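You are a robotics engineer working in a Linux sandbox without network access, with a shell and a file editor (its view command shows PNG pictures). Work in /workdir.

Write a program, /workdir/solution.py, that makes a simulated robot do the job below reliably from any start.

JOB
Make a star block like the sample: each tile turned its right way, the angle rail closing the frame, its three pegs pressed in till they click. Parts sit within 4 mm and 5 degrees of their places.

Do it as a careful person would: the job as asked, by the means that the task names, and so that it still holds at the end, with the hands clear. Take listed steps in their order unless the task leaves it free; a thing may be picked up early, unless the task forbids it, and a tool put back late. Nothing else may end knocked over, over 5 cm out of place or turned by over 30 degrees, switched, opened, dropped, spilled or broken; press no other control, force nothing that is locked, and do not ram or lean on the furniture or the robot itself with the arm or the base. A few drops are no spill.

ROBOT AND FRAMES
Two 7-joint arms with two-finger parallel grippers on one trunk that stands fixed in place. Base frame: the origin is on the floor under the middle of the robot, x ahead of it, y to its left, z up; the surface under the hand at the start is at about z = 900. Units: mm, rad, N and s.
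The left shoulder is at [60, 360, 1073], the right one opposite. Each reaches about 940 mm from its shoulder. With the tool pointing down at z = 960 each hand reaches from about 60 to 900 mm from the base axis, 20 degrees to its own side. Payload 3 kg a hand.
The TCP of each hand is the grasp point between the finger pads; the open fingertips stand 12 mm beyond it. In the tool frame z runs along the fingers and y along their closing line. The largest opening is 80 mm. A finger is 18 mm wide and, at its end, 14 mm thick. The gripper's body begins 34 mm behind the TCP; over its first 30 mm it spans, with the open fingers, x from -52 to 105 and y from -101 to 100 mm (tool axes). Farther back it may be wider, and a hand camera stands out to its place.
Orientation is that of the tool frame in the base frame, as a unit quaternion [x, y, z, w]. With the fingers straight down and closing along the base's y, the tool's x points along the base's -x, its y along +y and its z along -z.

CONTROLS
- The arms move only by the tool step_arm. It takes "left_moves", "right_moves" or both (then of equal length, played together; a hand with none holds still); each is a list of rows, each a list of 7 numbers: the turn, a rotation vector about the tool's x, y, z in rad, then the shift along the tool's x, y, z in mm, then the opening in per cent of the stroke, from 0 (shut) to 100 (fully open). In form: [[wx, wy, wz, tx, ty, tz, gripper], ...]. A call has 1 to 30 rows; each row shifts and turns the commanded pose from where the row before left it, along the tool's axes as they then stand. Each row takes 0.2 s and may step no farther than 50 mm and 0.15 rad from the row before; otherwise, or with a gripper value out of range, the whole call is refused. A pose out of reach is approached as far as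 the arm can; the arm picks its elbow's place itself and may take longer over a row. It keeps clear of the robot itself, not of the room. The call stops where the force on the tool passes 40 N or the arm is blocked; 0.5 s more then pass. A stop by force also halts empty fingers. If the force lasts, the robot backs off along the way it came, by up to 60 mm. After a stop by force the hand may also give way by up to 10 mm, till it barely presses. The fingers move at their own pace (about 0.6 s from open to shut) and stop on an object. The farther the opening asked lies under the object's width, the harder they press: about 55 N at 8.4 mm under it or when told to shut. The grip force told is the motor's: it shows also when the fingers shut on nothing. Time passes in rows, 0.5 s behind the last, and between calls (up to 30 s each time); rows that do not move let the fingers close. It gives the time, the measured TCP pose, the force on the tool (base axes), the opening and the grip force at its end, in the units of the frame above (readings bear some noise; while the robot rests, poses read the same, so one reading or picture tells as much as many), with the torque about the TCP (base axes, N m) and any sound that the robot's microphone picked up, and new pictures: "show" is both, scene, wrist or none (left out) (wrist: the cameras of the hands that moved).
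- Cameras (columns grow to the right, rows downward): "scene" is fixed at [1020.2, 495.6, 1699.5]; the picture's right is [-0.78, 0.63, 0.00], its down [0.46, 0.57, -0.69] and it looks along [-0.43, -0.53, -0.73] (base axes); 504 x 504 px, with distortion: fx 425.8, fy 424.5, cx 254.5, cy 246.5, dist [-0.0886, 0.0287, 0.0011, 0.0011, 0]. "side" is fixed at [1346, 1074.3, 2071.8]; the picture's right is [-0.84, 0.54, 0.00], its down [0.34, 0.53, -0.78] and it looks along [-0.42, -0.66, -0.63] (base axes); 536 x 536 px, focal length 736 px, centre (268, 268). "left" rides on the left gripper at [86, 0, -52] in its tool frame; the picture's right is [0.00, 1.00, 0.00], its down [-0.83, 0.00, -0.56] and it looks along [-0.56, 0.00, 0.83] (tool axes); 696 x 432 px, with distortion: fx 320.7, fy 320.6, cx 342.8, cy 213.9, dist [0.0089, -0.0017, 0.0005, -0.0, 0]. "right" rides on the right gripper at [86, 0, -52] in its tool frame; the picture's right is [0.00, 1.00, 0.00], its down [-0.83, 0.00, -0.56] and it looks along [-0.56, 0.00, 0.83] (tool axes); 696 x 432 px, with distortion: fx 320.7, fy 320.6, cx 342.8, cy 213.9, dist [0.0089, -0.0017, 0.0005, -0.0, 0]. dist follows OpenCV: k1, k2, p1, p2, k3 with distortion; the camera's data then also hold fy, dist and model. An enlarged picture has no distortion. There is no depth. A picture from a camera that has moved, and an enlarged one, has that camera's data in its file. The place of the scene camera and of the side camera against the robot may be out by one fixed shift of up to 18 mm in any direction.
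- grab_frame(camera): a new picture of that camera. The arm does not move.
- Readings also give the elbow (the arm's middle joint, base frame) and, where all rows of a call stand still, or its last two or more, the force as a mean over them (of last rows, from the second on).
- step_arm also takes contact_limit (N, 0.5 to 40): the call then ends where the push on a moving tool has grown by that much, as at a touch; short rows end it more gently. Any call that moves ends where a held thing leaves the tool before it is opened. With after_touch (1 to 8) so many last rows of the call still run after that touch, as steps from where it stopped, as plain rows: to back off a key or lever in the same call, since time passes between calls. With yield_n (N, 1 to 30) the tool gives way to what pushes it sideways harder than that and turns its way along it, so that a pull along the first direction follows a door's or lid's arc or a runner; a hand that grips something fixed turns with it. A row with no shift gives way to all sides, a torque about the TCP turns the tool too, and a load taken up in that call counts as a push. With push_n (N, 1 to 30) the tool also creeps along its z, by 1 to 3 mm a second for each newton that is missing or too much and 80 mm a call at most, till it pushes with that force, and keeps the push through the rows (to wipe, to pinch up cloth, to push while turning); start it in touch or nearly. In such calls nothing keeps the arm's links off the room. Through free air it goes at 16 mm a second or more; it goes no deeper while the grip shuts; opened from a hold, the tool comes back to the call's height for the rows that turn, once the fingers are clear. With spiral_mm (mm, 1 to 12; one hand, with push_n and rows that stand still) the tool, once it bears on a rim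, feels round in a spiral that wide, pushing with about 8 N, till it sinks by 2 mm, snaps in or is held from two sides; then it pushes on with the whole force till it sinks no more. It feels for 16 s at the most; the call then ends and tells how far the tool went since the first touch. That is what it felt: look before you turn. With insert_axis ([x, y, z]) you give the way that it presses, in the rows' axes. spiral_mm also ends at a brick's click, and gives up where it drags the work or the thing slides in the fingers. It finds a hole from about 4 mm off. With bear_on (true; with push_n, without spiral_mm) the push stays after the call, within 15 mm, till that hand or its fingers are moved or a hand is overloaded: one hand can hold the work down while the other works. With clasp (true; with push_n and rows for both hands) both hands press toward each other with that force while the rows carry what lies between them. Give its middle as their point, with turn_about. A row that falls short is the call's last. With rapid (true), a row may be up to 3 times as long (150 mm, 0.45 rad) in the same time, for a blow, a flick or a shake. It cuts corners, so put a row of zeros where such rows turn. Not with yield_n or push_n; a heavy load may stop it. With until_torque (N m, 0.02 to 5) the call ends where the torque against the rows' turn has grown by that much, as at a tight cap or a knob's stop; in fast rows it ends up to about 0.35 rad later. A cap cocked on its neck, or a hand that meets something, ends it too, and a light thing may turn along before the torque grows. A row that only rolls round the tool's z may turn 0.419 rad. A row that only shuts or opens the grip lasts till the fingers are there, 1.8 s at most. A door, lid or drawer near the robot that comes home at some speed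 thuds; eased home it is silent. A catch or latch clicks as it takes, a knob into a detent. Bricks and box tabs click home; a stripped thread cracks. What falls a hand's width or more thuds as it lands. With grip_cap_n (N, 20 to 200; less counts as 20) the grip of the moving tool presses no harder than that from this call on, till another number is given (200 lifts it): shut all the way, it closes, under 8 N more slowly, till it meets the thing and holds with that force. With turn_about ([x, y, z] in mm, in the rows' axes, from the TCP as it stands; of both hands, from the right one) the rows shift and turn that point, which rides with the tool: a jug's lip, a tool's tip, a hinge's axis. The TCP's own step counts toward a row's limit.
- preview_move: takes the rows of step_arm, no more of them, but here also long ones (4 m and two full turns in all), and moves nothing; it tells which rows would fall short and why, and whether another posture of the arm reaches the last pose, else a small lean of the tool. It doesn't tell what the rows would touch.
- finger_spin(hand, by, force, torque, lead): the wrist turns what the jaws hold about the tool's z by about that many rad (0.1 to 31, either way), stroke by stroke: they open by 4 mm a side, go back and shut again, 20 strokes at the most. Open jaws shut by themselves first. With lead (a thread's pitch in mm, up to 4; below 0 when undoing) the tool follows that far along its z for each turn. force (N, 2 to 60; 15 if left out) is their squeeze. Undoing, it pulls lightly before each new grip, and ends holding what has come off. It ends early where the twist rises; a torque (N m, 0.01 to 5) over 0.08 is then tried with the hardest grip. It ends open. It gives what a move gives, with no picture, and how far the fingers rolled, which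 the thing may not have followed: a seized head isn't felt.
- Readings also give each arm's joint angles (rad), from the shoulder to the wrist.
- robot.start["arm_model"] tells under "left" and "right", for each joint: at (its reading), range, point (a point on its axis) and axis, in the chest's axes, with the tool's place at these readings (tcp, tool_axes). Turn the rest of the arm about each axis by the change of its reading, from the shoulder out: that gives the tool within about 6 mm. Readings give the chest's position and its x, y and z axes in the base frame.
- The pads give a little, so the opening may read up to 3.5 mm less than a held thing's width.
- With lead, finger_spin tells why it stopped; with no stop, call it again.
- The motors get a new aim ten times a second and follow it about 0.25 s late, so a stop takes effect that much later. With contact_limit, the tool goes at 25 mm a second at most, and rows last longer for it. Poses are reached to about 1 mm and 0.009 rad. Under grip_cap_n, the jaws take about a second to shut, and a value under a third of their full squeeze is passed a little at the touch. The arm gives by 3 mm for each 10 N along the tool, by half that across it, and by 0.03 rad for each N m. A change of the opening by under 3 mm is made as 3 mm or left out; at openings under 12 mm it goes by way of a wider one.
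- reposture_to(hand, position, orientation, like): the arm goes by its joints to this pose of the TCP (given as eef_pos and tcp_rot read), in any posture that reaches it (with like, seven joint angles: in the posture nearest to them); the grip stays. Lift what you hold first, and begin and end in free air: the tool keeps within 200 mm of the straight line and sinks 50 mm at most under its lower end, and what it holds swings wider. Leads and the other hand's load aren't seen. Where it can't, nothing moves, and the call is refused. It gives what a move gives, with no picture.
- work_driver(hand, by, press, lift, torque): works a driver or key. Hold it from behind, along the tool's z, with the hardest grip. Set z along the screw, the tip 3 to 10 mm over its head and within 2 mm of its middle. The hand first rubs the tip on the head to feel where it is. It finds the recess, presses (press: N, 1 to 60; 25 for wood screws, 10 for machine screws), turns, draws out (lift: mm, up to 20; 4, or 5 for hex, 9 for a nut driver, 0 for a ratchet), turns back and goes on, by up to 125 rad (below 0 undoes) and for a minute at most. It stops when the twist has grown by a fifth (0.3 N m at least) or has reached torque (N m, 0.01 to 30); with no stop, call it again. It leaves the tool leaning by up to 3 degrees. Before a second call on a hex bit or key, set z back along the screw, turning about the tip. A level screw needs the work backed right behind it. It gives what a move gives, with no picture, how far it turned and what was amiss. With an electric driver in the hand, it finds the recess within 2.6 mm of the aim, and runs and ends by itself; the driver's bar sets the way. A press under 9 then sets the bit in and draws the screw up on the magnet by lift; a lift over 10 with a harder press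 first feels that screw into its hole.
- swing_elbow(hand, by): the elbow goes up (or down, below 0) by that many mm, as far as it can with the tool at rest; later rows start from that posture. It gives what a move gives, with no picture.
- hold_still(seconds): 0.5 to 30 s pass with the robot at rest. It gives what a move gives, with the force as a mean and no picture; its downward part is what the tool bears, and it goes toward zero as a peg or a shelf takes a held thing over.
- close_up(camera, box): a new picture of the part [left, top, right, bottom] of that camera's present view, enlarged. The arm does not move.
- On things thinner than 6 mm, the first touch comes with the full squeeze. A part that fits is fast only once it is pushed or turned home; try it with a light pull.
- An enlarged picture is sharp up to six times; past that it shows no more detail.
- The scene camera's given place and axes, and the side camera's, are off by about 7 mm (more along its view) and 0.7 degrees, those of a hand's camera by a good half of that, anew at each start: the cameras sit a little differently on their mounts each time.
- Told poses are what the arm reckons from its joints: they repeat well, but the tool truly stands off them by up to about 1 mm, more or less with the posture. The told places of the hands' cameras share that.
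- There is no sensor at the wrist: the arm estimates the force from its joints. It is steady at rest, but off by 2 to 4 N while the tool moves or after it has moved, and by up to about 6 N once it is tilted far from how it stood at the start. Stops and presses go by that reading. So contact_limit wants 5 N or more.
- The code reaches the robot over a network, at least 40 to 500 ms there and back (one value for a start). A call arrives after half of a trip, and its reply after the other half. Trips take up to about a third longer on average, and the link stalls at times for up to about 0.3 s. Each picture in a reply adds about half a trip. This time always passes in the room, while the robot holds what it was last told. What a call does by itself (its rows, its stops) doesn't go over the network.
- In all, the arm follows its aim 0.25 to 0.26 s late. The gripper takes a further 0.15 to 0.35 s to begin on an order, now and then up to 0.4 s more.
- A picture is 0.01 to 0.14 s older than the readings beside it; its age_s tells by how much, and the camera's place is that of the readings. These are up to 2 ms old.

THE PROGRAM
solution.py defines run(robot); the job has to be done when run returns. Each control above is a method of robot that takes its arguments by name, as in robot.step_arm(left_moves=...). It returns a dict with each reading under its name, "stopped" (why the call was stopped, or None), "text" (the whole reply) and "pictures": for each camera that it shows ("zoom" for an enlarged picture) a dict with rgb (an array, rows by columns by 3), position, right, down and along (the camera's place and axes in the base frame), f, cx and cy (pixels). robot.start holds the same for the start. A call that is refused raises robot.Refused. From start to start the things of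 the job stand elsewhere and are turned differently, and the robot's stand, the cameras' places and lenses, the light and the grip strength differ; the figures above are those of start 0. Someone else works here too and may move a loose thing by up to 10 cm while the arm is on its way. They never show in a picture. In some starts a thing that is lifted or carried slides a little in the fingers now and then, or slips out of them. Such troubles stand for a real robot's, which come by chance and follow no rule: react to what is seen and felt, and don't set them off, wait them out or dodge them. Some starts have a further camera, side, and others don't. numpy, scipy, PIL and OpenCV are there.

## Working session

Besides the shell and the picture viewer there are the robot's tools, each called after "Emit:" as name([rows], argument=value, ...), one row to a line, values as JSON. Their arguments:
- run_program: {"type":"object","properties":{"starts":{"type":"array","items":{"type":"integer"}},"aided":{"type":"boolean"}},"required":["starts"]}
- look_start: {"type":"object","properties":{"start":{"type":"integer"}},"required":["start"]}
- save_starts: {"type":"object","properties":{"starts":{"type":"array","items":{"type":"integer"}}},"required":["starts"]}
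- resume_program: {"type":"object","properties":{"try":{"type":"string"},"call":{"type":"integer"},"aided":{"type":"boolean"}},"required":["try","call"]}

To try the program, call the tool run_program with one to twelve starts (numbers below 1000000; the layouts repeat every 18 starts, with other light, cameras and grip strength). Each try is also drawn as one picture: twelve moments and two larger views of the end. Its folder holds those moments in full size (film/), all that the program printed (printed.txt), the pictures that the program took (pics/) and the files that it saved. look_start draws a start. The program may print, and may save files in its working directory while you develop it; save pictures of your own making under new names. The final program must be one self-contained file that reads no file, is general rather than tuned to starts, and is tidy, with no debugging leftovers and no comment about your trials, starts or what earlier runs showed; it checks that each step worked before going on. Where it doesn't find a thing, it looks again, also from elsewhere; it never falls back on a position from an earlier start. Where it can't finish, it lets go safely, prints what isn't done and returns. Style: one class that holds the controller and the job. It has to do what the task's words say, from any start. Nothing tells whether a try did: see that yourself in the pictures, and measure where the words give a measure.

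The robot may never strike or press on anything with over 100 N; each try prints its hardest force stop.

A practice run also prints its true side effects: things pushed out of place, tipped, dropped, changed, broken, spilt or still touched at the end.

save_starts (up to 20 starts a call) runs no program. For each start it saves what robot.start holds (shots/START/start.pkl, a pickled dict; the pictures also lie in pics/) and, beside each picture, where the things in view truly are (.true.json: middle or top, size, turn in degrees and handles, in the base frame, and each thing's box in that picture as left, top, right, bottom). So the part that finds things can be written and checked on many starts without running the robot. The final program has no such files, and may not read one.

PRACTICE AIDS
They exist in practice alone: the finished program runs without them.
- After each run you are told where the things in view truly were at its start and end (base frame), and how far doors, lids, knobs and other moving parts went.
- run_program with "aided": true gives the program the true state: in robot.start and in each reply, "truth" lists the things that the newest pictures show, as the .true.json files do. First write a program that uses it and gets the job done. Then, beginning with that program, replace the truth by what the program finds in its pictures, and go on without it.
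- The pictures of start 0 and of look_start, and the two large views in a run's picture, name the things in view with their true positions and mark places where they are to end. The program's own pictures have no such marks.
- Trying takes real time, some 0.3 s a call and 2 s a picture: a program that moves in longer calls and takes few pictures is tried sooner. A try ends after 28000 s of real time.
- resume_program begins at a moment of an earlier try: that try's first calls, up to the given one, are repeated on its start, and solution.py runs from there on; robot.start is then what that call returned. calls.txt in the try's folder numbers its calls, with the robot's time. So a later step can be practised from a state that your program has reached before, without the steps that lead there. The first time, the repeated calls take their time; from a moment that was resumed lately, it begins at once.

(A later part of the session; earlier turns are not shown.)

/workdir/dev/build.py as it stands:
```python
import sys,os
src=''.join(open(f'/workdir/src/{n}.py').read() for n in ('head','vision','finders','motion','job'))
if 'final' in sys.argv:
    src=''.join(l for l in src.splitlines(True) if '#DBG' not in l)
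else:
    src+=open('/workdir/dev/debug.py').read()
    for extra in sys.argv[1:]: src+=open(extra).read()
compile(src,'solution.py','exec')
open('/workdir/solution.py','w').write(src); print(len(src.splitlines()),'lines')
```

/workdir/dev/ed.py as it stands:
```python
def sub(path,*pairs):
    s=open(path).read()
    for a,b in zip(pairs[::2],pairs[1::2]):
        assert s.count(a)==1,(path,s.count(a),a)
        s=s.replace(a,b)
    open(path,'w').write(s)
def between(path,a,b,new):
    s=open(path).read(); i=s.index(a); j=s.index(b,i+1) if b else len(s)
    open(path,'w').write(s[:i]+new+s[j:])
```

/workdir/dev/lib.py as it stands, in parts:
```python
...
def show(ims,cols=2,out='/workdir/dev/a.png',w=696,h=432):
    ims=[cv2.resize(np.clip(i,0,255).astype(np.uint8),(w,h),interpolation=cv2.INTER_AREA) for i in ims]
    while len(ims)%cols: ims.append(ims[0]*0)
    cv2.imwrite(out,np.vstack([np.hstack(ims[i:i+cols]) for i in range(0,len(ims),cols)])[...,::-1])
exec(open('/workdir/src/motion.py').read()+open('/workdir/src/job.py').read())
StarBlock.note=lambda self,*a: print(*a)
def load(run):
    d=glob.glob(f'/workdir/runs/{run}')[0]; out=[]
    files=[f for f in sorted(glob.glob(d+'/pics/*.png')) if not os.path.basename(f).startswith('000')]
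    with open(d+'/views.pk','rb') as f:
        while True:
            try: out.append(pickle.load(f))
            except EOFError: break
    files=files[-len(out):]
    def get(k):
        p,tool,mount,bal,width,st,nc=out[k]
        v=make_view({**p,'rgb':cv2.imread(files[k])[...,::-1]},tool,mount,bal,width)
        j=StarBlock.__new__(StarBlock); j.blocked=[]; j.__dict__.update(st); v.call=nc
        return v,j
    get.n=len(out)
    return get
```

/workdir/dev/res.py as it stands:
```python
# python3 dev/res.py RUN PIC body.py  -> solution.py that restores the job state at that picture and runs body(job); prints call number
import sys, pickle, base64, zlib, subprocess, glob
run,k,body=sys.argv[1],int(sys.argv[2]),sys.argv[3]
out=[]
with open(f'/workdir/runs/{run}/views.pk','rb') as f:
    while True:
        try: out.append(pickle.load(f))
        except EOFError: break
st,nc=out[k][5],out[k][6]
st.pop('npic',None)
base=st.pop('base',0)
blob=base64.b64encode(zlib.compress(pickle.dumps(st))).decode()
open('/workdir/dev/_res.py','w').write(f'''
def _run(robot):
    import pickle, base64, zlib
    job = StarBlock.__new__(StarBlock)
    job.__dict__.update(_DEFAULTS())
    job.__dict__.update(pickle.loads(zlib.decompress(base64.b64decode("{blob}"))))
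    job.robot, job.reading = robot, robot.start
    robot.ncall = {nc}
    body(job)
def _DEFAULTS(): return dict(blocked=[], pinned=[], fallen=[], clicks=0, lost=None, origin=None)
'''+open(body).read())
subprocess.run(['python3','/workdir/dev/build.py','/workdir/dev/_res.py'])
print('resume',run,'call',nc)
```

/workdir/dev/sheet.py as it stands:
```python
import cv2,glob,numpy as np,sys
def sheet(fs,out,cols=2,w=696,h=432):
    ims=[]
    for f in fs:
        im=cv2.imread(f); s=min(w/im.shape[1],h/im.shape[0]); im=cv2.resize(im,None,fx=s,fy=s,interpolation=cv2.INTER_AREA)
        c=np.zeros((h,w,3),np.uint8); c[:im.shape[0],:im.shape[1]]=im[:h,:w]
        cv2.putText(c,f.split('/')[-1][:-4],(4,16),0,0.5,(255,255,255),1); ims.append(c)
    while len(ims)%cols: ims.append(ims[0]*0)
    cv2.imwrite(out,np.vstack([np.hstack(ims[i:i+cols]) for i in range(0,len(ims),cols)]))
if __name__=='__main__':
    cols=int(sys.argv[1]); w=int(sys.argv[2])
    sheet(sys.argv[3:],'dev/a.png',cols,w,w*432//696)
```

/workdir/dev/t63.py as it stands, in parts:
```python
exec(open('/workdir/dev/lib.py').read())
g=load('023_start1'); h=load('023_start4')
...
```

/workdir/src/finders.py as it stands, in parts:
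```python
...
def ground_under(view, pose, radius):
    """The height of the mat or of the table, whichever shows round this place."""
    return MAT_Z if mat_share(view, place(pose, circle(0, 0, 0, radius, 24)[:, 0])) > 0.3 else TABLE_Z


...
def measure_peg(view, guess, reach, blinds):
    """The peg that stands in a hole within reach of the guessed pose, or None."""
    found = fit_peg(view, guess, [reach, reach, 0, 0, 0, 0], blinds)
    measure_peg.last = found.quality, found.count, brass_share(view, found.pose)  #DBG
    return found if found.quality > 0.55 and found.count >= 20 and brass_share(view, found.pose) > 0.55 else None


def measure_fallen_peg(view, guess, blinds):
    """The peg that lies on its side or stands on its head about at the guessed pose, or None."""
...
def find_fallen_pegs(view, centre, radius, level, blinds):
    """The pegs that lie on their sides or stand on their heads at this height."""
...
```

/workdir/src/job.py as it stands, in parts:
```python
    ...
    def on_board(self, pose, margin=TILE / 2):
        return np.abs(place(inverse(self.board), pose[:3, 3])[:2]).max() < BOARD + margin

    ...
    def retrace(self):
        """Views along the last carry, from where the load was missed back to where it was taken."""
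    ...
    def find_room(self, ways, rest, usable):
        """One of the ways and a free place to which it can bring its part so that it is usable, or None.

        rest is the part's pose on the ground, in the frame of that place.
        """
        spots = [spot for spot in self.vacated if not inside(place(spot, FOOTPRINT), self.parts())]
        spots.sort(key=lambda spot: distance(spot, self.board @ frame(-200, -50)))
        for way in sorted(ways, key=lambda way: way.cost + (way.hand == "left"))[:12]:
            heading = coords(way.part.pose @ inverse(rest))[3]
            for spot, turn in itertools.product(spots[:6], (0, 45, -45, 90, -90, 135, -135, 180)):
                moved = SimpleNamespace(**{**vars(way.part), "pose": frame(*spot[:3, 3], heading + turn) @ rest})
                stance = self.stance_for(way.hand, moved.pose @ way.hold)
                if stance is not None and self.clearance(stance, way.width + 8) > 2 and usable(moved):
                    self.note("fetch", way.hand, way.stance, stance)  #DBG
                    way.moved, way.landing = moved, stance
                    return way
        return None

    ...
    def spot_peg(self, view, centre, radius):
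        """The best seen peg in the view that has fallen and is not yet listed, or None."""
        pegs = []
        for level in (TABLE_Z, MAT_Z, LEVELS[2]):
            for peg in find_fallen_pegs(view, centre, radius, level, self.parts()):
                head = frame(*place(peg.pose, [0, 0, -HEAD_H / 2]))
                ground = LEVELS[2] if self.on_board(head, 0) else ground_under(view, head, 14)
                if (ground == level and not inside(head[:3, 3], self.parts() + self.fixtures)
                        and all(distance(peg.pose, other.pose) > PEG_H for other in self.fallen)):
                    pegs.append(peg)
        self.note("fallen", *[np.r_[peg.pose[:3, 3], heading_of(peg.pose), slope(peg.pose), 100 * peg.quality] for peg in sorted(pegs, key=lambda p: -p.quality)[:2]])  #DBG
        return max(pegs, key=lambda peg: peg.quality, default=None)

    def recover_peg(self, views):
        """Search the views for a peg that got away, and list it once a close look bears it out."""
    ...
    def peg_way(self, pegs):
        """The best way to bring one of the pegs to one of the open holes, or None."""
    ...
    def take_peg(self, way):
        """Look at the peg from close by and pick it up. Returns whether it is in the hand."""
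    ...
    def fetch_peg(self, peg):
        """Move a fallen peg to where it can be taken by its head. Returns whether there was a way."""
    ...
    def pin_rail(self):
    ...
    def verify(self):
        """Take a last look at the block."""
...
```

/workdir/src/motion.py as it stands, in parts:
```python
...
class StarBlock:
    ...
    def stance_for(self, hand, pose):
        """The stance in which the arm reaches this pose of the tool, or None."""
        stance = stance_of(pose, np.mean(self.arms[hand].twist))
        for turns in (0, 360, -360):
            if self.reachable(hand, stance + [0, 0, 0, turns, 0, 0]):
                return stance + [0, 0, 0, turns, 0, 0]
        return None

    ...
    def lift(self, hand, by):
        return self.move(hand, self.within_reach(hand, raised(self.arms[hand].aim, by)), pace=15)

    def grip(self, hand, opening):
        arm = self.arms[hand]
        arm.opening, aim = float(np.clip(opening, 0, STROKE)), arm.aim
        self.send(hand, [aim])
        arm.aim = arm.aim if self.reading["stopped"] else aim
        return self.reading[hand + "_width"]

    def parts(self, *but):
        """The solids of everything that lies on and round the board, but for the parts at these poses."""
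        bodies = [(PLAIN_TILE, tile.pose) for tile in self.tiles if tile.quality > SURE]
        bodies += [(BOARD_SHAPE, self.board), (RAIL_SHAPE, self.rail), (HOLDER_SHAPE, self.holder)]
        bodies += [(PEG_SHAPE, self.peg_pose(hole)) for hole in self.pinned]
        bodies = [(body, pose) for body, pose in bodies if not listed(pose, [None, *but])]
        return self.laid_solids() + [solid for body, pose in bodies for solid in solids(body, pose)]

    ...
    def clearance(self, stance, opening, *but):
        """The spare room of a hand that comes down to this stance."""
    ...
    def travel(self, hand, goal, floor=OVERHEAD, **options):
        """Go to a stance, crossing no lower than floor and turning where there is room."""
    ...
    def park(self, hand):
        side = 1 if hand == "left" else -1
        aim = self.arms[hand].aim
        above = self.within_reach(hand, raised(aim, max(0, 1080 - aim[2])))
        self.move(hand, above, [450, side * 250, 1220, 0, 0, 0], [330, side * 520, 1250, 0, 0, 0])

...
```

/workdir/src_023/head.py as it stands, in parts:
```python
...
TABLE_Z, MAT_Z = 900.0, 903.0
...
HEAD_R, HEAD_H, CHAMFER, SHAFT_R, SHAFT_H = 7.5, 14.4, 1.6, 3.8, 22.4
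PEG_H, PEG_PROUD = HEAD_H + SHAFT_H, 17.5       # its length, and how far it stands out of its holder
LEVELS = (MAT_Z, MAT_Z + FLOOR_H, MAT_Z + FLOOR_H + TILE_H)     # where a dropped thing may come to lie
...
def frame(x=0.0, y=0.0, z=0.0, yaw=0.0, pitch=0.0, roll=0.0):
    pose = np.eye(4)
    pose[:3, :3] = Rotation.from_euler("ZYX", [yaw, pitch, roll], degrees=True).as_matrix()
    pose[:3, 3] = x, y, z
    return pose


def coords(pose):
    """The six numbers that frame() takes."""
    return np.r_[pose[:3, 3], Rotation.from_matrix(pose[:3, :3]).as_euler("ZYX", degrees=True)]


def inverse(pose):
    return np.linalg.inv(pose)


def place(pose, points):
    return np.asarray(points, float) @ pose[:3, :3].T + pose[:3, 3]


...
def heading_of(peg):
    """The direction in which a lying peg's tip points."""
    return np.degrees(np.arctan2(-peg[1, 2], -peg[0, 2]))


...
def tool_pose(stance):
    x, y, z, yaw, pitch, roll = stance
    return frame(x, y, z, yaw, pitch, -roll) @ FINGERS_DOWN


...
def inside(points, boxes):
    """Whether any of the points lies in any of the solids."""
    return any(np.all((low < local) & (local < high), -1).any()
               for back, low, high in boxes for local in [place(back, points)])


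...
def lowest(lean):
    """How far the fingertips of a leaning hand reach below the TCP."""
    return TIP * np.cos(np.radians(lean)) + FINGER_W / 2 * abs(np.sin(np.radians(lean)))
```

```bash
cd /workdir && for s in 108 109 110 111 112 113 114 115 116; do echo "== $s"; grep -c "snap" runs/024_start$s/log.txt; grep "SLIP\|NOT SEATED\|tidy\|drag\|no push\|put back\|spiral\|None\|strays\|fallen\|verify\|grasp .* True" runs/024_start$s/log.txt | cut -c1-190; done; cat > dev/ends.py <<'E'
import sys,glob
exec(open('/workdir/dev/lib.py').read())
ims=[]
for d in sorted(glob.glob(f'/workdir/runs/{sys.argv[1]}_*')):
    f=sorted(glob.glob(d+'/pics/*.png'))[-1]
    im=cv2.imread(f)[...,::-1].copy(); im=np.ascontiguousarray(im[:,100:600])
    cv2.putText(im,d.split('start')[1],(5,30),0,1,(255,255,255),2); ims.append(im)
show(ims,int(sys.argv[2]),w=400,h=346)
E
python3 dev/ends.py 024 3
```

```text
== 108
3
  716 p79 c415 SLIP [666.7 64.3 996.3 4.6 0.1 -0.2]
  716 p79 c415 SLIP [666.7 64.3 996.3 4.6 0.1 -0.2]
  728 p83 c423 fallen [589.4 -59.0 907.3 -19.8 89.5 90.7]
  733 p84 c425 fallen [589.6 -56.7 907.5 -21.6 90.1 87.5]
  864 p97 c498 verify [0.1 0.3 0.3 nan -0.1 0.4 0.3 0.2 0.4 0.9 0.8 0.3 0.0 0.8 1.2 0.5] 0.92 [-0.2 -0.7 -0.6 -0.7 -0.2 -0.3]
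== 109
3
  898 p92 c478 verify [0.3 -0.1 0.5 -0.0 0.1 0.0 -0.1 -0.1 -0.2 -0.0 0.8 0.5 0.2 -0.2 0.1 -0.3] 0.78 [-0.5 -0.8 -0.5 -0.8 -0.5 -0.9]
== 110
3
  311 p36 c171 strays ['blue'] [415.3 -167.2 900.0 -5.6 0.0 0.0 96.9]
  834 p87 c457 verify [0.0 -0.0 0.3 0.4 -0.0 -0.1 0.2 0.4 -0.1 -0.3 0.4 0.1 -0.0 -0.2 0.2 -0.1] 0.70 [0.3 -0.6 0.3 -0.6 0.3 -0.6]
== 111
3
  791 p83 c424 SLIP [563.3 -115.3 996.1 13.9 -0.1 -0.1]
  791 p83 c424 SLIP [563.3 -115.3 996.1 13.9 -0.1 -0.1]
  799 p86 c430 fallen [591.8 -125.3 910.5 123.0 79.7 76.1] [574.3 -92.3 910.5 -55.5 88.8 63.0]
  808 p87 c432 fallen [575.1 -92.1 910.5 -55.7 93.2 75.9] [579.5 -109.0 903.0 -180.0 180.0 56.1]
  854 p91 c455 verify [0.2 0.1 0.4 0.6 -0.0 0.2 0.4 0.3 0.3 0.1 0.2 0.7 -0.1 1.1 0.7 0.2] 0.55 [0.0 -1.4 -0.7 -1.4 0.0 -0.7]
== 112
3
  815 p91 c473 verify [0.3 0.1 0.1 0.2 -0.1 -0.1 -0.1 -0.3 -0.1 0.3 0.5 0.7 0.1 -0.0 0.4 -0.5] 0.64 [-0.1 -0.2 0.2 -0.2 -0.1 -0.4]
== 113
3
  882 p92 c482 verify [0.3 0.1 1.1 1.0 0.0 0.0 0.4 0.9 0.6 0.9 0.6 0.2 0.8 1.3 0.8 1.0] 0.89 [0.5 0.2 0.4 0.2 0.5 0.4]
== 114
3
  784 p85 c435 verify [0.2 0.1 0.6 1.0 0.1 -0.0 0.0 0.4 0.2 -0.2 -0.0 1.1 0.2 0.4 0.1 0.0] 0.75 [-0.1 -0.4 0.2 -0.4 -0.1 -0.7]
== 115
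3
  746 p87 c448 verify [0.5 0.1 0.1 0.8 0.2 0.1 0.0 0.5 0.9 -0.1 0.4 0.9 0.4 -0.3 0.2 0.3] 0.68 [0.2 0.2 0.5 0.2 0.2 -0.1]
== 116
3
  928 p90 c464 verify [0.6 0.6 0.4 0.5 0.3 0.2 -0.0 0.2 -0.2 0.2 0.3 0.4 0.8 -0.3 0.2 -0.6] 0.80 [0.4 -1.1 -0.3 -1.1 0.4 -0.3]
```

View /workdir/dev/a.png

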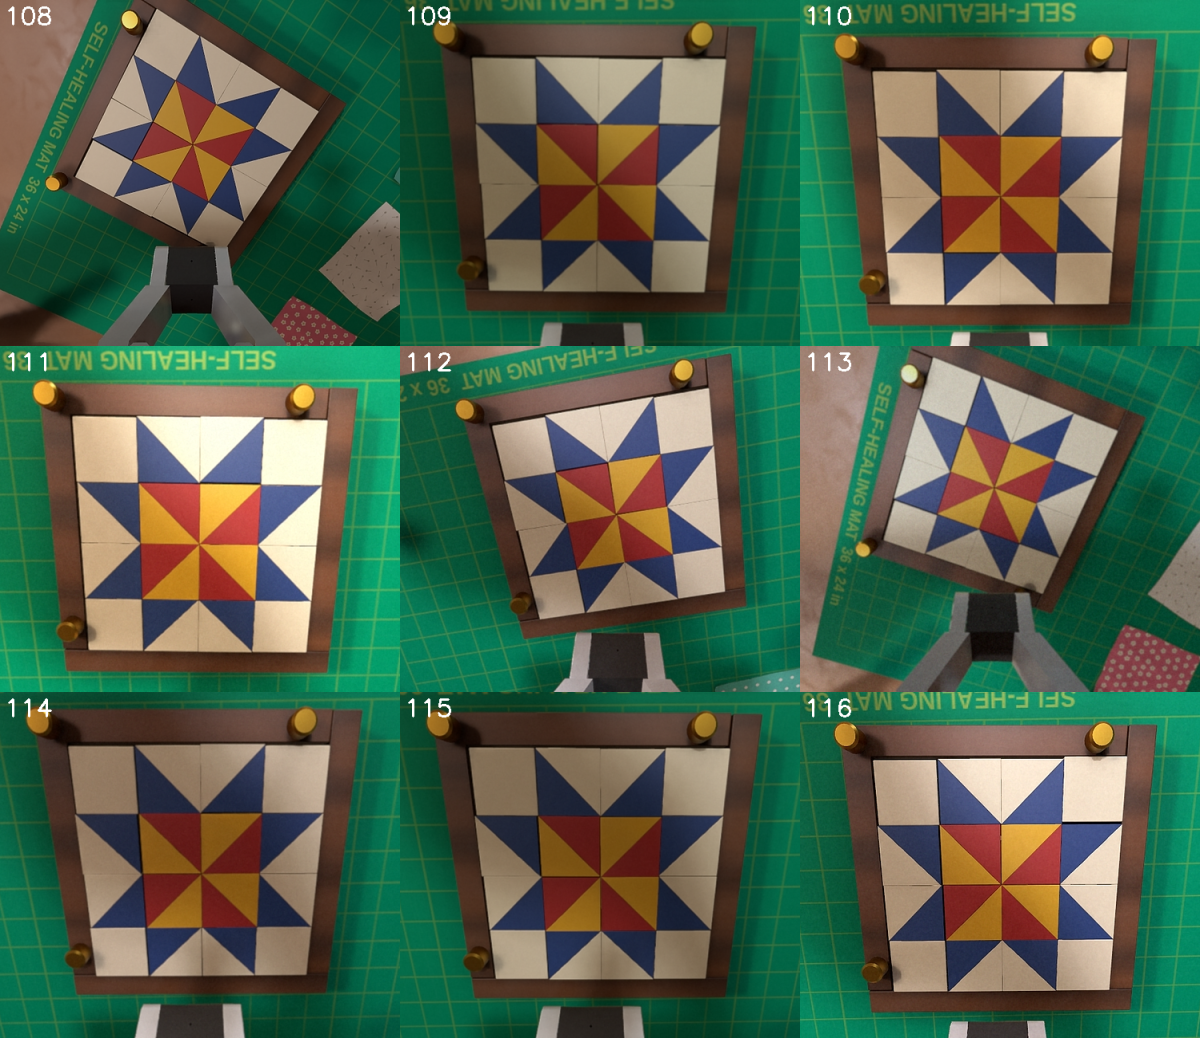

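```bash
cd /workdir && cat dev/t54.py | head -30; for s in 5 9 12; do echo == $s; grep -n "SLIP\|TEST DROP\|fallen" runs/022_start$s/log.txt | tail -12 | cut -c1-140; done
```

```text
src=open('/workdir/dev/t50.py').read().split("if __name__")[0]; exec(src)
def u8(v): return np.ascontiguousarray(np.clip(v.image,0,255).astype(np.uint8))
for run,k,pt in (('022_start2',78,(560,-170)),('022_start12',75,(750,-380)),('021_start2',98,(600,-200))):
    v,j=load(run)(k); j.rail=None; r=find_rail(v,np.array(pt),260,j.parts(),[j.board@RAIL_HOME],True); print(coords(r))
StarBlock.note=lambda self,*a: None
ims=[]
for run,k in (('022_start5',94),('022_start5',104),('022_start5',141),('022_start12',108)):
    v,j=load(run)(k); j.fallen=[]; d=v.camera[:3,2]; pt=v.eye+d*(917-v.eye[2])/d[2]
    p=j.spot_peg(v,pt,200); c=project(v,place(p.pose,[0,0,-18])); K=3 if v.focal[0]>600 else 6
    im=cv2.resize(u8(v),None,fx=K,fy=K,interpolation=cv2.INTER_CUBIC); draw(im,v,peg_shape(place(inverse(p.pose),v.eye)),p.pose,k=K)
    im=np.pad(im,((400,400),(400,400),(0,0))); x,y=(c*K).astype(int)+400; ims.append(im[y-330:y+330,x-330:x+330])
show(ims,4,w=420,h=420)
== 5
268: 1147 p137 c598 fallen
269: 1151 p138 c600 fallen
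270: 1153 p139 c602 fallen
271: 1158 p140 c604 fallen [825.6 -153.6 940.9 110.5 -87.7 3.2 153.9]
274: 1168 p142 c608 fallen [808.6 -121.0 941.1 111.3 -88.0 -179.5 189.3]
276: 1182 p144 c612 fallen [809.1 -120.9 941.2 -66.5 -88.9 -2.1 191.3]
278: 1196 p146 c616 fallen [808.8 -120.9 941.1 -66.8 -88.7 -2.1 194.8]
280: 1210 p148 c620 fallen [809.1 -120.9 941.1 -66.8 -88.8 -1.9 191.3]
282: 1224 p150 c624 fallen [809.0 -121.1 941.1 -67.4 -88.3 -1.0 187.7]
284: 1238 p152 c628 fallen [808.8 -121.0 941.1 -66.8 -88.7 -1.7 193.0]
286: 1252 p154 c632 fallen [809.0 -120.9 941.1 -66.9 -88.6 -1.7 194.8]
288: 1266 p156 c636 fallen [809.0 -121.1 941.1 -66.7 -88.8 -2.0 191.3]
== 9
257:  965 p125 c549 fallen
258:  968 p126 c551 fallen
259:  973 p127 c553 fallen
260:  975 p128 c555 fallen
261:  978 p129 c557 fallen
262:  981 p130 c559 fallen
263:  987 p132 c563 fallen
264:  991 p133 c565 fallen
265:  993 p134 c567 fallen
266:  999 p135 c569 fallen
267: 1001 p136 c571 fallen
268: 1004 p137 c573 fallen
== 12
223:  862 p106 c487 fallen [528.3 37.0 908.0 -74.4 -82.2 -3.2 192.6]
228:  888 p108 c501 fallen [619.3 -478.7 911.2 103.1 -86.7 178.4 172.2] [618.5 -473.1 941.1 -82.3 -77.6 1.6 159.4]
230:  897 p110 c505 fallen [619.2 -478.6 911.1 103.3 -86.9 178.5 172.3]
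232:  906 p112 c509 fallen [619.4 -478.3 911.1 103.7 -87.5 177.6 176.0]
234:  914 p114 c513 fallen [619.1 -478.4 911.2 103.0 -86.3 178.7 177.8]
236:  923 p116 c517 fallen [618.1 -471.9 941.2 -81.8 -79.9 1.3 157.6]
238:  932 p118 c521 fallen
239:  934 p119 c523 fallen
240:  937 p120 c525 fallen
241:  939 p121 c527 fallen
242:  941 p122 c529 fallen
243:  944 p123 c531 fallen [619.5 -478.5 911.2 118.6 -88.5 163.3 184.8] [618.8 -473.0 941.3 -81.8 -80.5 2.8 159.7]
```

```bash
cd /workdir && cat > dev/t64.py <<'E'
exec(open('/workdir/dev/lib.py').read())
for run,ks in (('022_start5',(94,104,141)),('022_start12',(108,110,111)),('022_start9',(100,105,110))):
  g=load(run)
  for k in ks:
    v,j=g(k); j.fallen=[]; d=v.camera[:3,2]; pt=v.eye+d*(917-v.eye[2])/d[2]
    print(run,k,v.call,j.pinned,end=' '); p=j.spot_peg(v,pt,200)
E
python3 dev/t64.py; grep -c SLIP runs/022_start12/log.txt; grep -n "SLIP\|TEST DROP" runs/022_start12/log.txt runs/022_start9/log.txt| cut -c1-120
```

```text
022_start5 94 460 [] fallen [634.5  165.75 910.41 120.97  90.97  86.67] [ 619.97  197.8   903.   -180.    180.     63.01]
022_start5 104 497 [] fallen [ 810.58 -131.26  940.38  -68.94   74.68   93.33] [ 828.24 -167.96  940.51  109.82   82.05   65.6 ]
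022_start5 141 606 [2, 0] fallen [ 808.16 -120.88  940.57  -68.09   91.02   90.  ] [ 817.33 -136.88  940.51  -64.57   89.67   56.  ]
022_start12 108 501 [2] fallen [ 619.35 -478.83  910.29  -78.46   95.55   75.93] [ 683.94 -268.21  940.5   -20.54   89.1    25.6 ]
022_start12 110 505 [2] fallen [ 618.27 -478.94  910.38  -76.6    97.71   81.48] [ 713.36 -285.22  939.51   62.09   87.16   58.62]
022_start12 111 507 [2] fallen [ 619.16 -478.12  910.54  -77.8    88.5    80.3 ]
022_start9 100 471 [2] fallen [552.24 105.29 907.42 105.67  91.29  91.67] [ 544.14  134.55  900.   -180.    180.     61.15]
022_start9 105 489 [2] fallen [ 610.27  -17.06  903.   -180.    180.     87.93] [610.68 -38.73 910.52  85.25  88.89  58.04]
022_start9 110 500 [2] fallen [551.99 105.19 907.52 104.77  91.45  96.67] [ 549.35  128.22  900.   -180.    180.     72.41]
7
runs/022_start12/log.txt:37:      c100 TEST DROP tile row 2
runs/022_start12/log.txt:38:  194 p26 c100 STOP right TEST DROP [757.1 -334.7 963.3 90.0 0.0 0.0] [-139.6 165.4 1.9 -1.8
runs/022_start12/log.txt:39:  195 p26 c101 SLIP [617.5 -169.3 965.2 88.2 -0.2 0.1]
runs/022_start12/log.txt:65:      c167 TEST DROP tile row 8
runs/022_start12/log.txt:66:  313 p38 c167 STOP right TEST DROP [735.9 -313.5 963.3 -0.0 0.0 0.0] [0.0 -0.0 0.0 0.0 0.0 
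runs/022_start12/log.txt:67:  314 p38 c168 SLIP [735.9 -313.5 963.3 -0.0 0.0 -0.1]
runs/022_start12/log.txt:105:      c256 TEST DROP tile row 3
runs/022_start12/log.txt:106:  462 p55 c256 STOP right TEST DROP [676.8 -295.0 933.8 90.0 0.0 0.0] [0.2 -0.0 0.3 -0.1 0.
runs/022_start12/log.txt:135:      c330 TEST DROP tile row 3
runs/022_start12/log.txt:136:  591 p67 c330 STOP right TEST DROP [636.3 -289.9 935.9 -90.0 -10.0 0.0] [0.4 -0.4 -0.1 -0.
runs/022_start12/log.txt:151:      c366 TEST DROP rail row 4
runs/022_start12/log.txt:152:  658 p73 c366 STOP right TEST DROP [608.2 -324.4 967.8 87.0 0.0 0.0] [121.7 -54.9 12.0 54.
runs/022_start12/log.txt:153:  659 p73 c367 SLIP [729.9 -379.3 979.8 141.1 0.3 -0.0]
runs/022_start12/log.txt:176:      c421 TEST DROP peg row 0
runs/022_start12/log.txt:177:  763 p85 c421 STOP right TEST DROP [786.8 -365.2 977.7 -0.3 0.0 0.0] [-261.2 434.3 18.0 1.
runs/022_start12/log.txt:178:  764 p85 c422 SLIP [525.6 69.1 995.7 0.8 0.1 -0.1]
runs/022_start12/log.txt:179:  764 p85 c422 SLIP [525.6 69.1 995.7 0.8 0.1 -0.1]
runs/022_start12/log.txt:206:      c472 TEST DROP peg row 0
runs/022_start12/log.txt:207:  841 p99 c472 STOP right TEST DROP [635.7 -364.5 977.7 -0.2 0.0 0.0] [-122.6 474.0 18.1 1.
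runs/022_start12/log.txt:208:  842 p99 c473 SLIP [513.1 109.5 995.8 1.0 0.0 -0.0]
runs/022_start12/log.txt:209:  842 p99 c473 SLIP [513.1 109.5 995.8 1.0 0.0 -0.0]
runs/022_start9/log.txt:51:      c132 TEST DROP tile row 1
runs/022_start9/log.txt:52:  244 p32 c132 STOP right TEST DROP [717.3 -69.8 955.0 89.9 0.0 0.0] [0.2 -0.1 0.6 -0.0 0.2 -
runs/022_start9/log.txt:53:  245 p32 c133 SLIP [717.5 -69.9 955.6 89.8 0.2 -0.3]
runs/022_start9/log.txt:54:  245 p32 c133 SLIP [717.5 -69.9 955.6 89.8 0.2 -0.3]
runs/022_start9/log.txt:77:      c182 TEST DROP tile row 8
runs/022_start9/log.txt:78:  336 p42 c182 STOP right TEST DROP [735.7 -162.9 963.3 179.9 0.0 0.0] [-0.1 0.9 -0.3 0.3 0.0
runs/022_start9/log.txt:79:  337 p42 c183 SLIP [735.6 -162.0 963.0 180.1 0.0 0.1]
runs/022_start9/log.txt:113:      c262 TEST DROP tile row 3
runs/022_start9/log.txt:114:  465 p57 c262 STOP right TEST DROP [691.3 -162.6 965.0 -0.1 -10.0 -0.0] [25.5 72.6 0.3 0.3 
runs/022_start9/log.txt:115:  466 p57 c263 SLIP [716.8 -90.0 965.3 0.1 -10.0 0.0]
runs/022_start9/log.txt:128:      c296 TEST DROP tile row 4
runs/022_start9/log.txt:129:  525 p64 c296 STOP right TEST DROP [676.7 -184.8 933.0 89.9 0.0 0.0] [0.3 0.0 0.4 0.3 -0.1 
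runs/022_start9/log.txt:195:      c454 TEST DROP peg row 3
runs/022_start9/log.txt:196:  800 p92 c454 STOP right TEST DROP [635.2 -213.9 977.7 -0.3 0.0 0.0] [-78.5 304.8 18.3 -4.0
runs/022_start9/log.txt:197:  801 p92 c455 SLIP [556.7 90.9 996.0 -4.2 0.1 0.1]
runs/022_start9/log.txt:198:  801 p92 c455 SLIP [556.7 90.9 996.0 -4.2 0.1 0.1]
runs/022_start9/log.txt:215:      c480 TEST DROP peg row 10
runs/022_start9/log.txt:216:  846 p101 c480 STOP right TEST DROP [624.8 -204.1 978.4 59.6 -5.0 -0.0] [-8.6 42.5 17.0 -0.
runs/022_start9/log.txt:217:  847 p101 c481 SLIP [616.2 -161.6 995.4 59.0 -5.3 -0.0]
runs/022_start9/log.txt:218:  847 p101 c481 SLIP [616.2 -161.6 995.4 59.0 -5.3 -0.0]
```

```bash
cd /workdir && cat > dev/b_pin.py <<'E'
def body(job):
    job.lost = np.array([610., -17, 920]); job.fallen = []
    job.pin_rail(); job.verify(); job.park(job.hand); print("done")
E
python3 dev/res.py 022_start9 105 dev/b_pin.py
```

```text
2091 lines
resume 022_start9 call 489
```

Emit:
resume_program(try="022_start9", call=489)

```text
start 9: the program ran to its end; ended at 1053 s after 79 calls; force stops 0; side effects: none; picture: runs/025_start9/film.png
truly, at the start (base frame, mm): tile board middle [715.0, -125.0, 917.0], turned -90.0 degrees; plain tile middle [527.0, -350.0, 908.0], turned -86.0 degrees; triangle tile middle [527.0, -72.0, 908.0], turned 80.0 degrees; triangle tile middle [844.0, 55.0, 911.0], turned 4.0 degrees; plain tile middle [524.0, 94.0, 908.0], turned -171.0 degrees; triangle tile middle [844.0, -346.0, 911.0], turned -90.0 degrees; triangle tile middle [696.0, 55.0, 911.0], turned 2.0 degrees; triangle tile middle [770.0, 55.0, 911.0], turned 91.0 degrees; triangle tile middle [519.0, 13.0, 908.0], turned -116.0 degrees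; triangle tile middle [500.0, -149.0, 908.0], turned -11.0 degrees; triangle tile middle [622.0, -346.0, 911.0], turned -178.0 degrees; triangle tile middle [532.0, -287.0, 908.0], turned -89.0 degrees; triangle tile middle [508.0, 155.0, 908.0], turned -178.0 degrees; plain tile middle [696.0, -346.0, 911.0], turned 175.0 degrees; triangle tile middle [511.0, -215.0, 908.0], turned -180.0 degrees; triangle tile middle [770.0, -346.0, 911.0], turned -180.0 degrees
truly, at the end (base frame, mm): tile board middle [715.0, -124.0, 917.0], turned -90.0 degrees; plain tile middle [777.0, -184.0, 925.0], turned -90.0 degrees; triangle tile middle [776.0, -103.0, 925.0], turned 90.0 degrees; triangle tile middle [655.0, -143.0, 925.0], turned -90.0 degrees; plain tile middle [656.0, -63.0, 925.0], turned 180.0 degrees; triangle tile middle [697.0, -185.0, 925.0], turned 90.0 degrees; triangle tile middle [696.0, -103.0, 925.0], turned 0.0 degrees; triangle tile middle [696.0, -144.0, 925.0], turned 90.0 degrees; triangle tile middle [736.0, -63.0, 925.0], turned -90.0 degrees; triangle tile middle [737.0, -183.0, 925.0], turned 0.0 degrees; triangle tile middle [736.0, -143.0, 925.0], turned 180.0 degrees; triangle tile middle [736.0, -103.0, 925.0], turned -90.0 degrees; triangle tile middle [696.0, -63.0, 925.0], turned -180.0 degrees; plain tile middle [657.0, -184.0, 925.0], turned -90.0 degrees; triangle tile middle [777.0, -144.0, 925.0], turned -180.0 degrees; triangle tile middle [655.0, -103.0, 925.0], turned 0.0 degrees
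Traceback (most recent call last):
  File "solution.py", line 2076, in run
    try: _run(_Count(robot))
         ~~~~^^^^^^^^^^^^^^^
  File "solution.py", line 2087, in _run
    body(job)
    ~~~~^^^^^
  File "solution.py", line 2091, in body
    job.pin_rail(); job.verify(); job.park(job.hand); print("done")
    ~~~~~~~~~~~~^^
  File "solution.py", line 1968, in pin_rail
    raise RuntimeError("I can't get all pegs into the rail")
RuntimeError: I can't get all pegs into the rail

cpu 58
```

```bash
cd /workdir && grep -v "fallen $" runs/025_start9/log.txt | cut -c1-170 | head -40; ls runs/025_start9/pics | wc -l;  python3 dev/sheet.py 3 464 $(ls runs/025_start9/pics/*.png | grep -v 000_ | tail -n +1 | head -9)
```

```text
  859 p0 c491 fallen [552.5 105.5 907.6 103.2 91.0 92.6] [610.3 -16.7 903.0 -180.0 180.0 86.8]
  865 p1 c493 fallen [552.8 104.7 907.5 103.8 86.4 86.5] [546.9 142.3 907.5 -74.7 88.5 54.8]
  877 p2 c496 peg left [552.5 105.9 916.4 -76.2 50.0 0.0] [-0.0 0.3 -0.2 -0.1 -2.2 1.2] 0.80 53 1.00 1.31
  882 p2 c499   grasp 33.00 False 13.50 48.50
  883 p2 c500 STOP left stopped in row 3 (left hand): the held thing left the tool; the comman [551.9 105.7 941.6 -75.1 52.2 0.1] [-0.7 -0.1 -0.4 -0.4 0.0 0.4]
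  884 p2 c501 SLIP [551.2 105.6 941.2 -75.4 52.2 0.6]
  888 p3 c503 fallen [551.0 105.6 907.5 104.1 89.7 88.1] [544.9 144.3 907.5 -75.6 87.0 78.0]
  893 p4 c505 fallen [551.2 105.6 907.5 103.5 85.8 84.6] [545.4 143.3 907.5 -74.9 88.7 47.4]
  900 p5 c507 peg left [551.0 106.8 916.3 -76.5 50.0 0.0] [0.0 -0.1 0.3 0.0 -4.5 1.3] 0.80 53 1.00 1.18
  904 p5 c510   grasp 33.00 False 13.30 47.80
  913 p5 c514 STOP left stopped in row 7 (left hand): the force on the tool changed by as much [630.6 -206.3 959.3 -60.4 -35.8 0.0] [0.2 0.5 8.2 0.1 -0.3 -0.1]
  918 p6 c519 STOP left stopped in row 6 (left hand): the force on the tool changed by as much [620.7 -206.3 953.6 -60.4 -35.8 0.0] [-0.2 0.0 12.8 0.1 0.0 -0.1]
  918 p6 c519   lower [-0.2 0.0 -1.2 0.1 0.0 -0.1] [0.7 1.1 -2.9]
  923 p6 c521 STOP left stopped in row 3 (left hand): it sank and bears again, or is held from [620.5 -206.3 966.4 -60.3 -35.8 -0.1] [-1.1 0.7 -13.8 -0.0 -0.7 -0.5]
  923 p6 c521   spiral [-1.3 0.7 -15.0 0.0 -0.6 -0.6] stopped in row 3 (left hand): it sank and bears again, or is held from two sides; the commanded pose is now the meas
  930 p7 c526   stands 11.00 0.55 35 1.00
  930 p7 c526   stands 15.00 0.95 57 1.00
      c529 SOUND ['heard: snap']
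  945 p7 c529 STOP right stopped in row 28 (right hand): the force on the tool changed by as mu [625.0 -214.0 942.7 0.0 0.0 0.0] [1.3 -0.4 14.7 -0.0 -0.2 -0.1]
  945 p7 c529   press right [625.0 -214.0 957.7 0.0 0.0 0.0] 1 -0.30 [-1.7 -3.4 3.3]
  953 p9 c534 fallen [805.0 -433.0 900.0 -180.0 180.0 64.1] [820.1 -443.7 907.4 -170.2 89.0 36.4]
  960 p10 c536 fallen [789.2 -417.1 900.0 -180.0 180.0 52.6] [791.8 -435.9 907.5 112.0 92.5 48.5]
  966 p11 c538 fallen [609.7 -17.3 903.0 -180.0 180.0 97.2] [708.4 -116.8 933.0 -180.0 180.0 42.5]
  970 p12 c540 fallen [610.4 -16.8 903.0 -180.0 180.0 70.4]
  978 p12 c543   push [610.4 -16.8 946.1 90.0 0.0 0.0] False [-0.2 -0.1 -0.8 -0.0 -0.1 -0.1] [-1.0 -0.4 -0.1]
  984 p13 c546 fallen [621.2 -15.6 910.5 11.1 93.5 87.5] [657.2 -14.1 910.5 175.2 87.7 69.6]
  990 p14 c548 fallen [621.3 -14.8 910.5 10.6 88.0 67.3] [640.2 -10.9 903.0 -180.0 180.0 50.0]
 1000 p16 c552 fallen [805.8 -429.7 900.0 -180.0 180.0 54.9] [813.1 -447.1 907.4 108.3 88.9 52.8]
 1006 p17 c554 fallen [621.2 -15.4 910.5 10.4 93.9 90.0] [655.7 -4.4 910.4 -155.6 86.3 69.6]
 1013 p18 c556 fallen [621.0 -14.8 910.5 10.6 89.6 65.8] [657.4 -11.9 909.9 -170.7 91.4 49.6]
 1024 p20 c560 fallen [796.2 -429.6 907.4 -52.7 85.7 59.7] [805.8 -441.6 906.4 -57.5 87.5 42.5]
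 1031 p21 c562 fallen [785.4 -423.8 900.0 -180.0 180.0 52.0] [791.3 -437.3 907.5 111.9 90.2 40.3]
 1038 p22 c564 fallen [620.7 -16.1 910.5 14.8 96.3 70.3] [654.5 -16.9 910.2 165.3 90.5 64.6]
 1046 p23 c566 fallen [621.4 -14.7 910.5 10.5 89.3 72.7] [659.1 -11.5 910.1 -169.6 84.9 46.8]
52
```

View /workdir/dev/a.png

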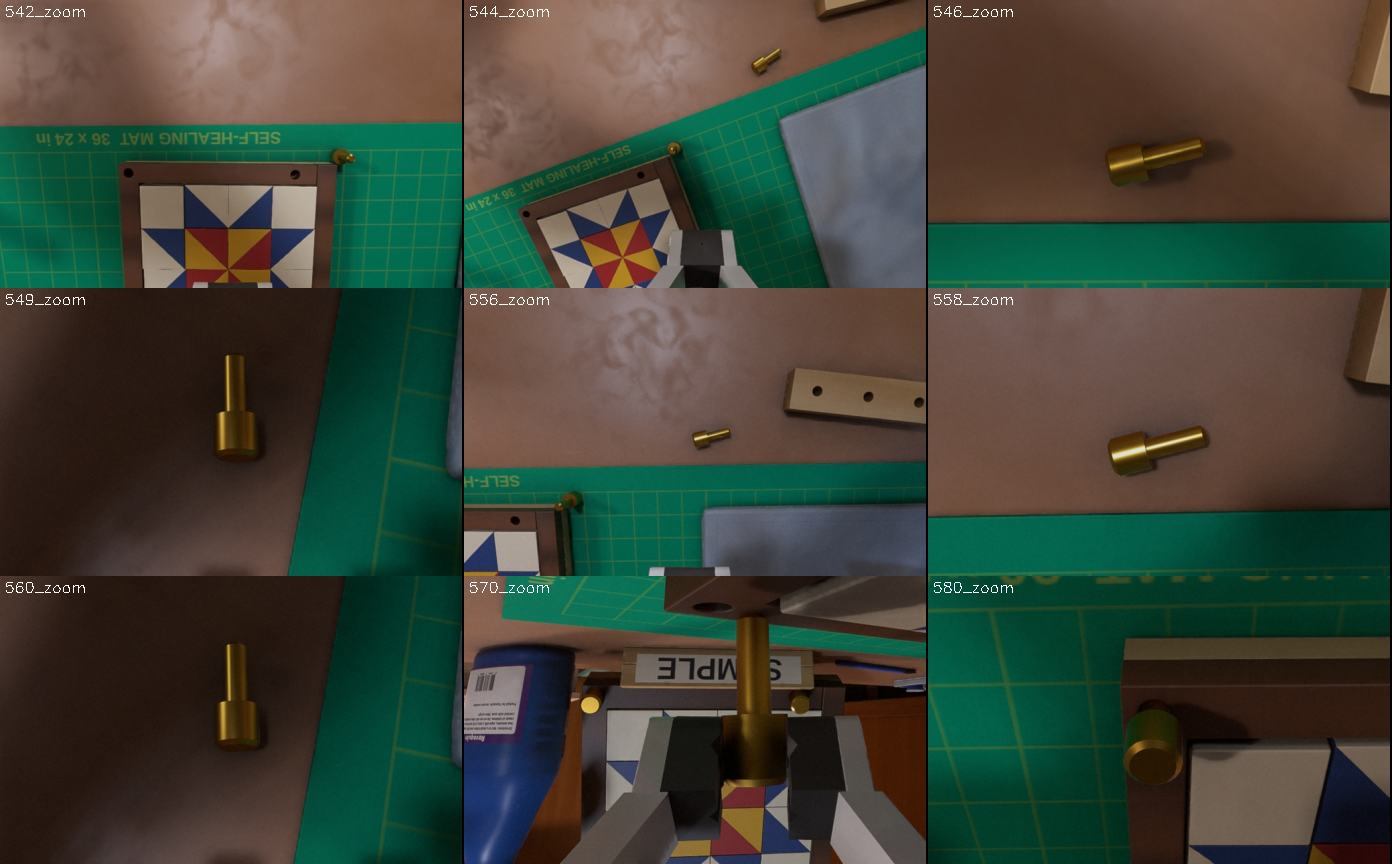

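```bash
cd /workdir && cat > dev/t65.py <<'E'
exec(open('/workdir/dev/lib.py').read())
g=load('025_start9')
v,j=g(15); print(len(j.fallen), len(j.tiles), len(j.vacated), j.pinned)
v,j=g(14)
p=frame(621.3,-14.8,910.5,10.6)@frame(pitch=-89)
f=measure_fallen_peg(v,p,j.parts()); print(f and f.quality, measure_peg.last)
peg=SimpleNamespace(pose=p,quality=1)
print(j.peg_way([peg]))
j.take_peg=lambda w: print('take',w.stance,w.width,w.opening)
print(j.fetch_peg(peg))
show([v.image])
E
python3 dev/t65.py
```

```text
1 4 16 [2, 0]
0.6731331240047108 (np.float64(0.8181818181818182), 54, np.float64(1.0), np.float32(0.4227183))
None
False
```

```bash
cd /workdir && cat >> dev/t65.py <<'E'
for t in j.tiles: print(t.kind,coords(t.pose)[:4],t.quality)
middle=inverse(p)@frame(*place(p,[0,0,-PEG_H/2]),heading_of(p))
for side in (90,270):
  for aside in (0,4,-4):
    pose=p@middle@frame(yaw=side)@tool_pose([aside,0,lowest(0)-HEAD_R+2,0,0,0])
    st=j.stance_for('right',pose); print(side,aside,st, st is not None and [round(j.clearance(st,PEG_H+s),2) for s in (18,12,8,5)])
print(coords(j.board))
E
python3 dev/t65.py
```

```text
1 4 16 [2, 0]
0.6731331240047108 (np.float64(0.8181818181818182), 54, np.float64(1.0), np.float32(0.4227183))
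None
False
plain [1039.96 -471.1   900.     -4.05] 0.7222222222222222
plain [1037.54 -520.9   900.      2.74] 0.6666666666666666
plain [ 698.01 -481.98  900.     20.85] 0.6277777777777778
plain [ 779.1  -424.12  900.     30.12] 0.6325
90 0 [639.38 -11.42 916.98 100.6    0.     0.  ] [np.float64(1.51), np.float64(-0.87), np.float64(-0.49), np.float64(-0.21)]
90 4 [638.65  -7.48 916.98 100.6    0.     0.  ] [np.float64(2.5), np.float64(3.06), np.float64(3.44), np.float64(2.76)]
90 -4 [640.12 -15.35 916.98 100.6    0.     0.  ] [np.float64(0.76), np.float64(-2.18), np.float64(-4.15), np.float64(-4.14)]
270 0 None False
270 4 None False
270 -4 None False
[ 715.41 -124.4   903.     -0.21    0.      0.  ]
```

```bash
cd /workdir && sed -i 's/self.clearance(stance, way.width + 8) > 2 and/self.clearance(stance, way.width + 8) > 1.5 and/' src/job.py && python3 dev/t65.py | head -6
```

```text
1 4 16 [2, 0]
0.6731331240047108 (np.float64(0.8181818181818182), 54, np.float64(1.0), np.float32(0.4227183))
None
fetch right [639.38 -11.42 916.98 100.6    0.     0.  ] [ 500.67 -149.63  913.98  100.6     0.      0.  ]
take [639.38 -11.42 916.98 100.6    0.     0.  ] 36.8 54.8
True
```

```bash
cd /workdir && cat > /tmp/e.py <<'E'
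exec(open('/workdir/dev/ed.py').read())
sub('/workdir/src/job.py',
'''        for level in (TABLE_Z, MAT_Z, LEVELS[2]):
            for peg in find_fallen_pegs(view, centre, radius, level, self.parts()):
                head = frame(*place(peg.pose, [0, 0, -HEAD_H / 2]))
                ground = LEVELS[2] if self.on_board(head, 0) else ground_under(view, head, 14)
                if (ground == level and not inside(head[:3, 3], self.parts() + self.fixtures)
''','''        for level, beneath in zip((TABLE_Z, *LEVELS), (TABLE_Z, MAT_Z, TABLE_Z, LEVELS[2])):
            for peg in find_fallen_pegs(view, centre, radius, level, self.parts()):
                head = frame(*place(peg.pose, [0, 0, -HEAD_H / 2]))
                ground = LEVELS[2] if self.on_board(head, 0) else ground_under(view, head, 14)
                if (ground == beneath and not inside(head[:3, 3], self.parts() + self.fixtures)
''')
E
python3 /tmp/e.py; cat > dev/b_pin.py <<'E'
def body(job):
    job.lost = np.array([560., 90, 920]); job.fallen = []
    job.recover_peg(job.retrace())
    way = job.peg_way(job.fallen)
    if job.take_peg(way):
        st = job.arms[way.hand].aim.copy(); st[:3] = 670, 200, 950
        job.travel(way.hand, st); job.grip(way.hand, 30); job.lift(way.hand, 40); job.lost = st[:3]
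    job.pin_rail(); job.verify(); job.park(job.hand); print("done")
E
python3 dev/res.py 022_start9 105 dev/b_pin.py
```

```text
2096 lines
resume 022_start9 call 489
```

Emit:
resume_program(try="022_start9", call=489)

```text
start 9: the program ran to its end; ended at 1236 s after 148 calls; force stops 0; side effects: none; picture: runs/026_start9/film.png
truly, at the start (base frame, mm): tile board middle [715.0, -125.0, 917.0], turned -90.0 degrees; plain tile middle [527.0, -350.0, 908.0], turned -86.0 degrees; triangle tile middle [527.0, -72.0, 908.0], turned 80.0 degrees; triangle tile middle [844.0, 55.0, 911.0], turned 4.0 degrees; plain tile middle [524.0, 94.0, 908.0], turned -171.0 degrees; triangle tile middle [844.0, -346.0, 911.0], turned -90.0 degrees; triangle tile middle [696.0, 55.0, 911.0], turned 2.0 degrees; triangle tile middle [770.0, 55.0, 911.0], turned 91.0 degrees; triangle tile middle [519.0, 13.0, 908.0], turned -116.0 degrees; triangle tile middle [500.0, -149.0, 908.0], turned -11.0 degrees; triangle tile middle [622.0, -346.0, 911.0], turned -178.0 degrees; triangle tile middle [532.0, -287.0, 908.0], turned -89.0 degrees; triangle tile middle [508.0, 155.0, 908.0], turned -178.0 degrees; plain tile middle [696.0, -346.0, 911.0], turned 175.0 degrees; triangle tile middle [511.0, -215.0, 908.0], turned -180.0 degrees; triangle tile middle [770.0, -346.0, 911.0], turned -180.0 degrees
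truly, at the end (base frame, mm): tile board middle [716.0, -124.0, 917.0], turned -90.0 degrees; plain tile middle [777.0, -184.0, 925.0], turned -90.0 degrees; triangle tile middle [777.0, -103.0, 925.0], turned 90.0 degrees; triangle tile middle [655.0, -143.0, 925.0], turned -90.0 degrees; plain tile middle [656.0, -63.0, 925.0], turned 180.0 degrees; triangle tile middle [697.0, -184.0, 925.0], turned 90.0 degrees; triangle tile middle [696.0, -103.0, 925.0], turned 0.0 degrees; triangle tile middle [696.0, -144.0, 925.0], turned 90.0 degrees; triangle tile middle [736.0, -63.0, 925.0], turned -90.0 degrees; triangle tile middle [737.0, -183.0, 925.0], turned 0.0 degrees; triangle tile middle [737.0, -143.0, 925.0], turned 180.0 degrees; triangle tile middle [736.0, -103.0, 925.0], turned -90.0 degrees; triangle tile middle [696.0, -63.0, 925.0], turned -180.0 degrees; plain tile middle [657.0, -184.0, 925.0], turned -90.0 degrees; triangle tile middle [777.0, -144.0, 925.0], turned -180.0 degrees; triangle tile middle [656.0, -103.0, 925.0], turned 0.0 degrees
done
cpu 112
```

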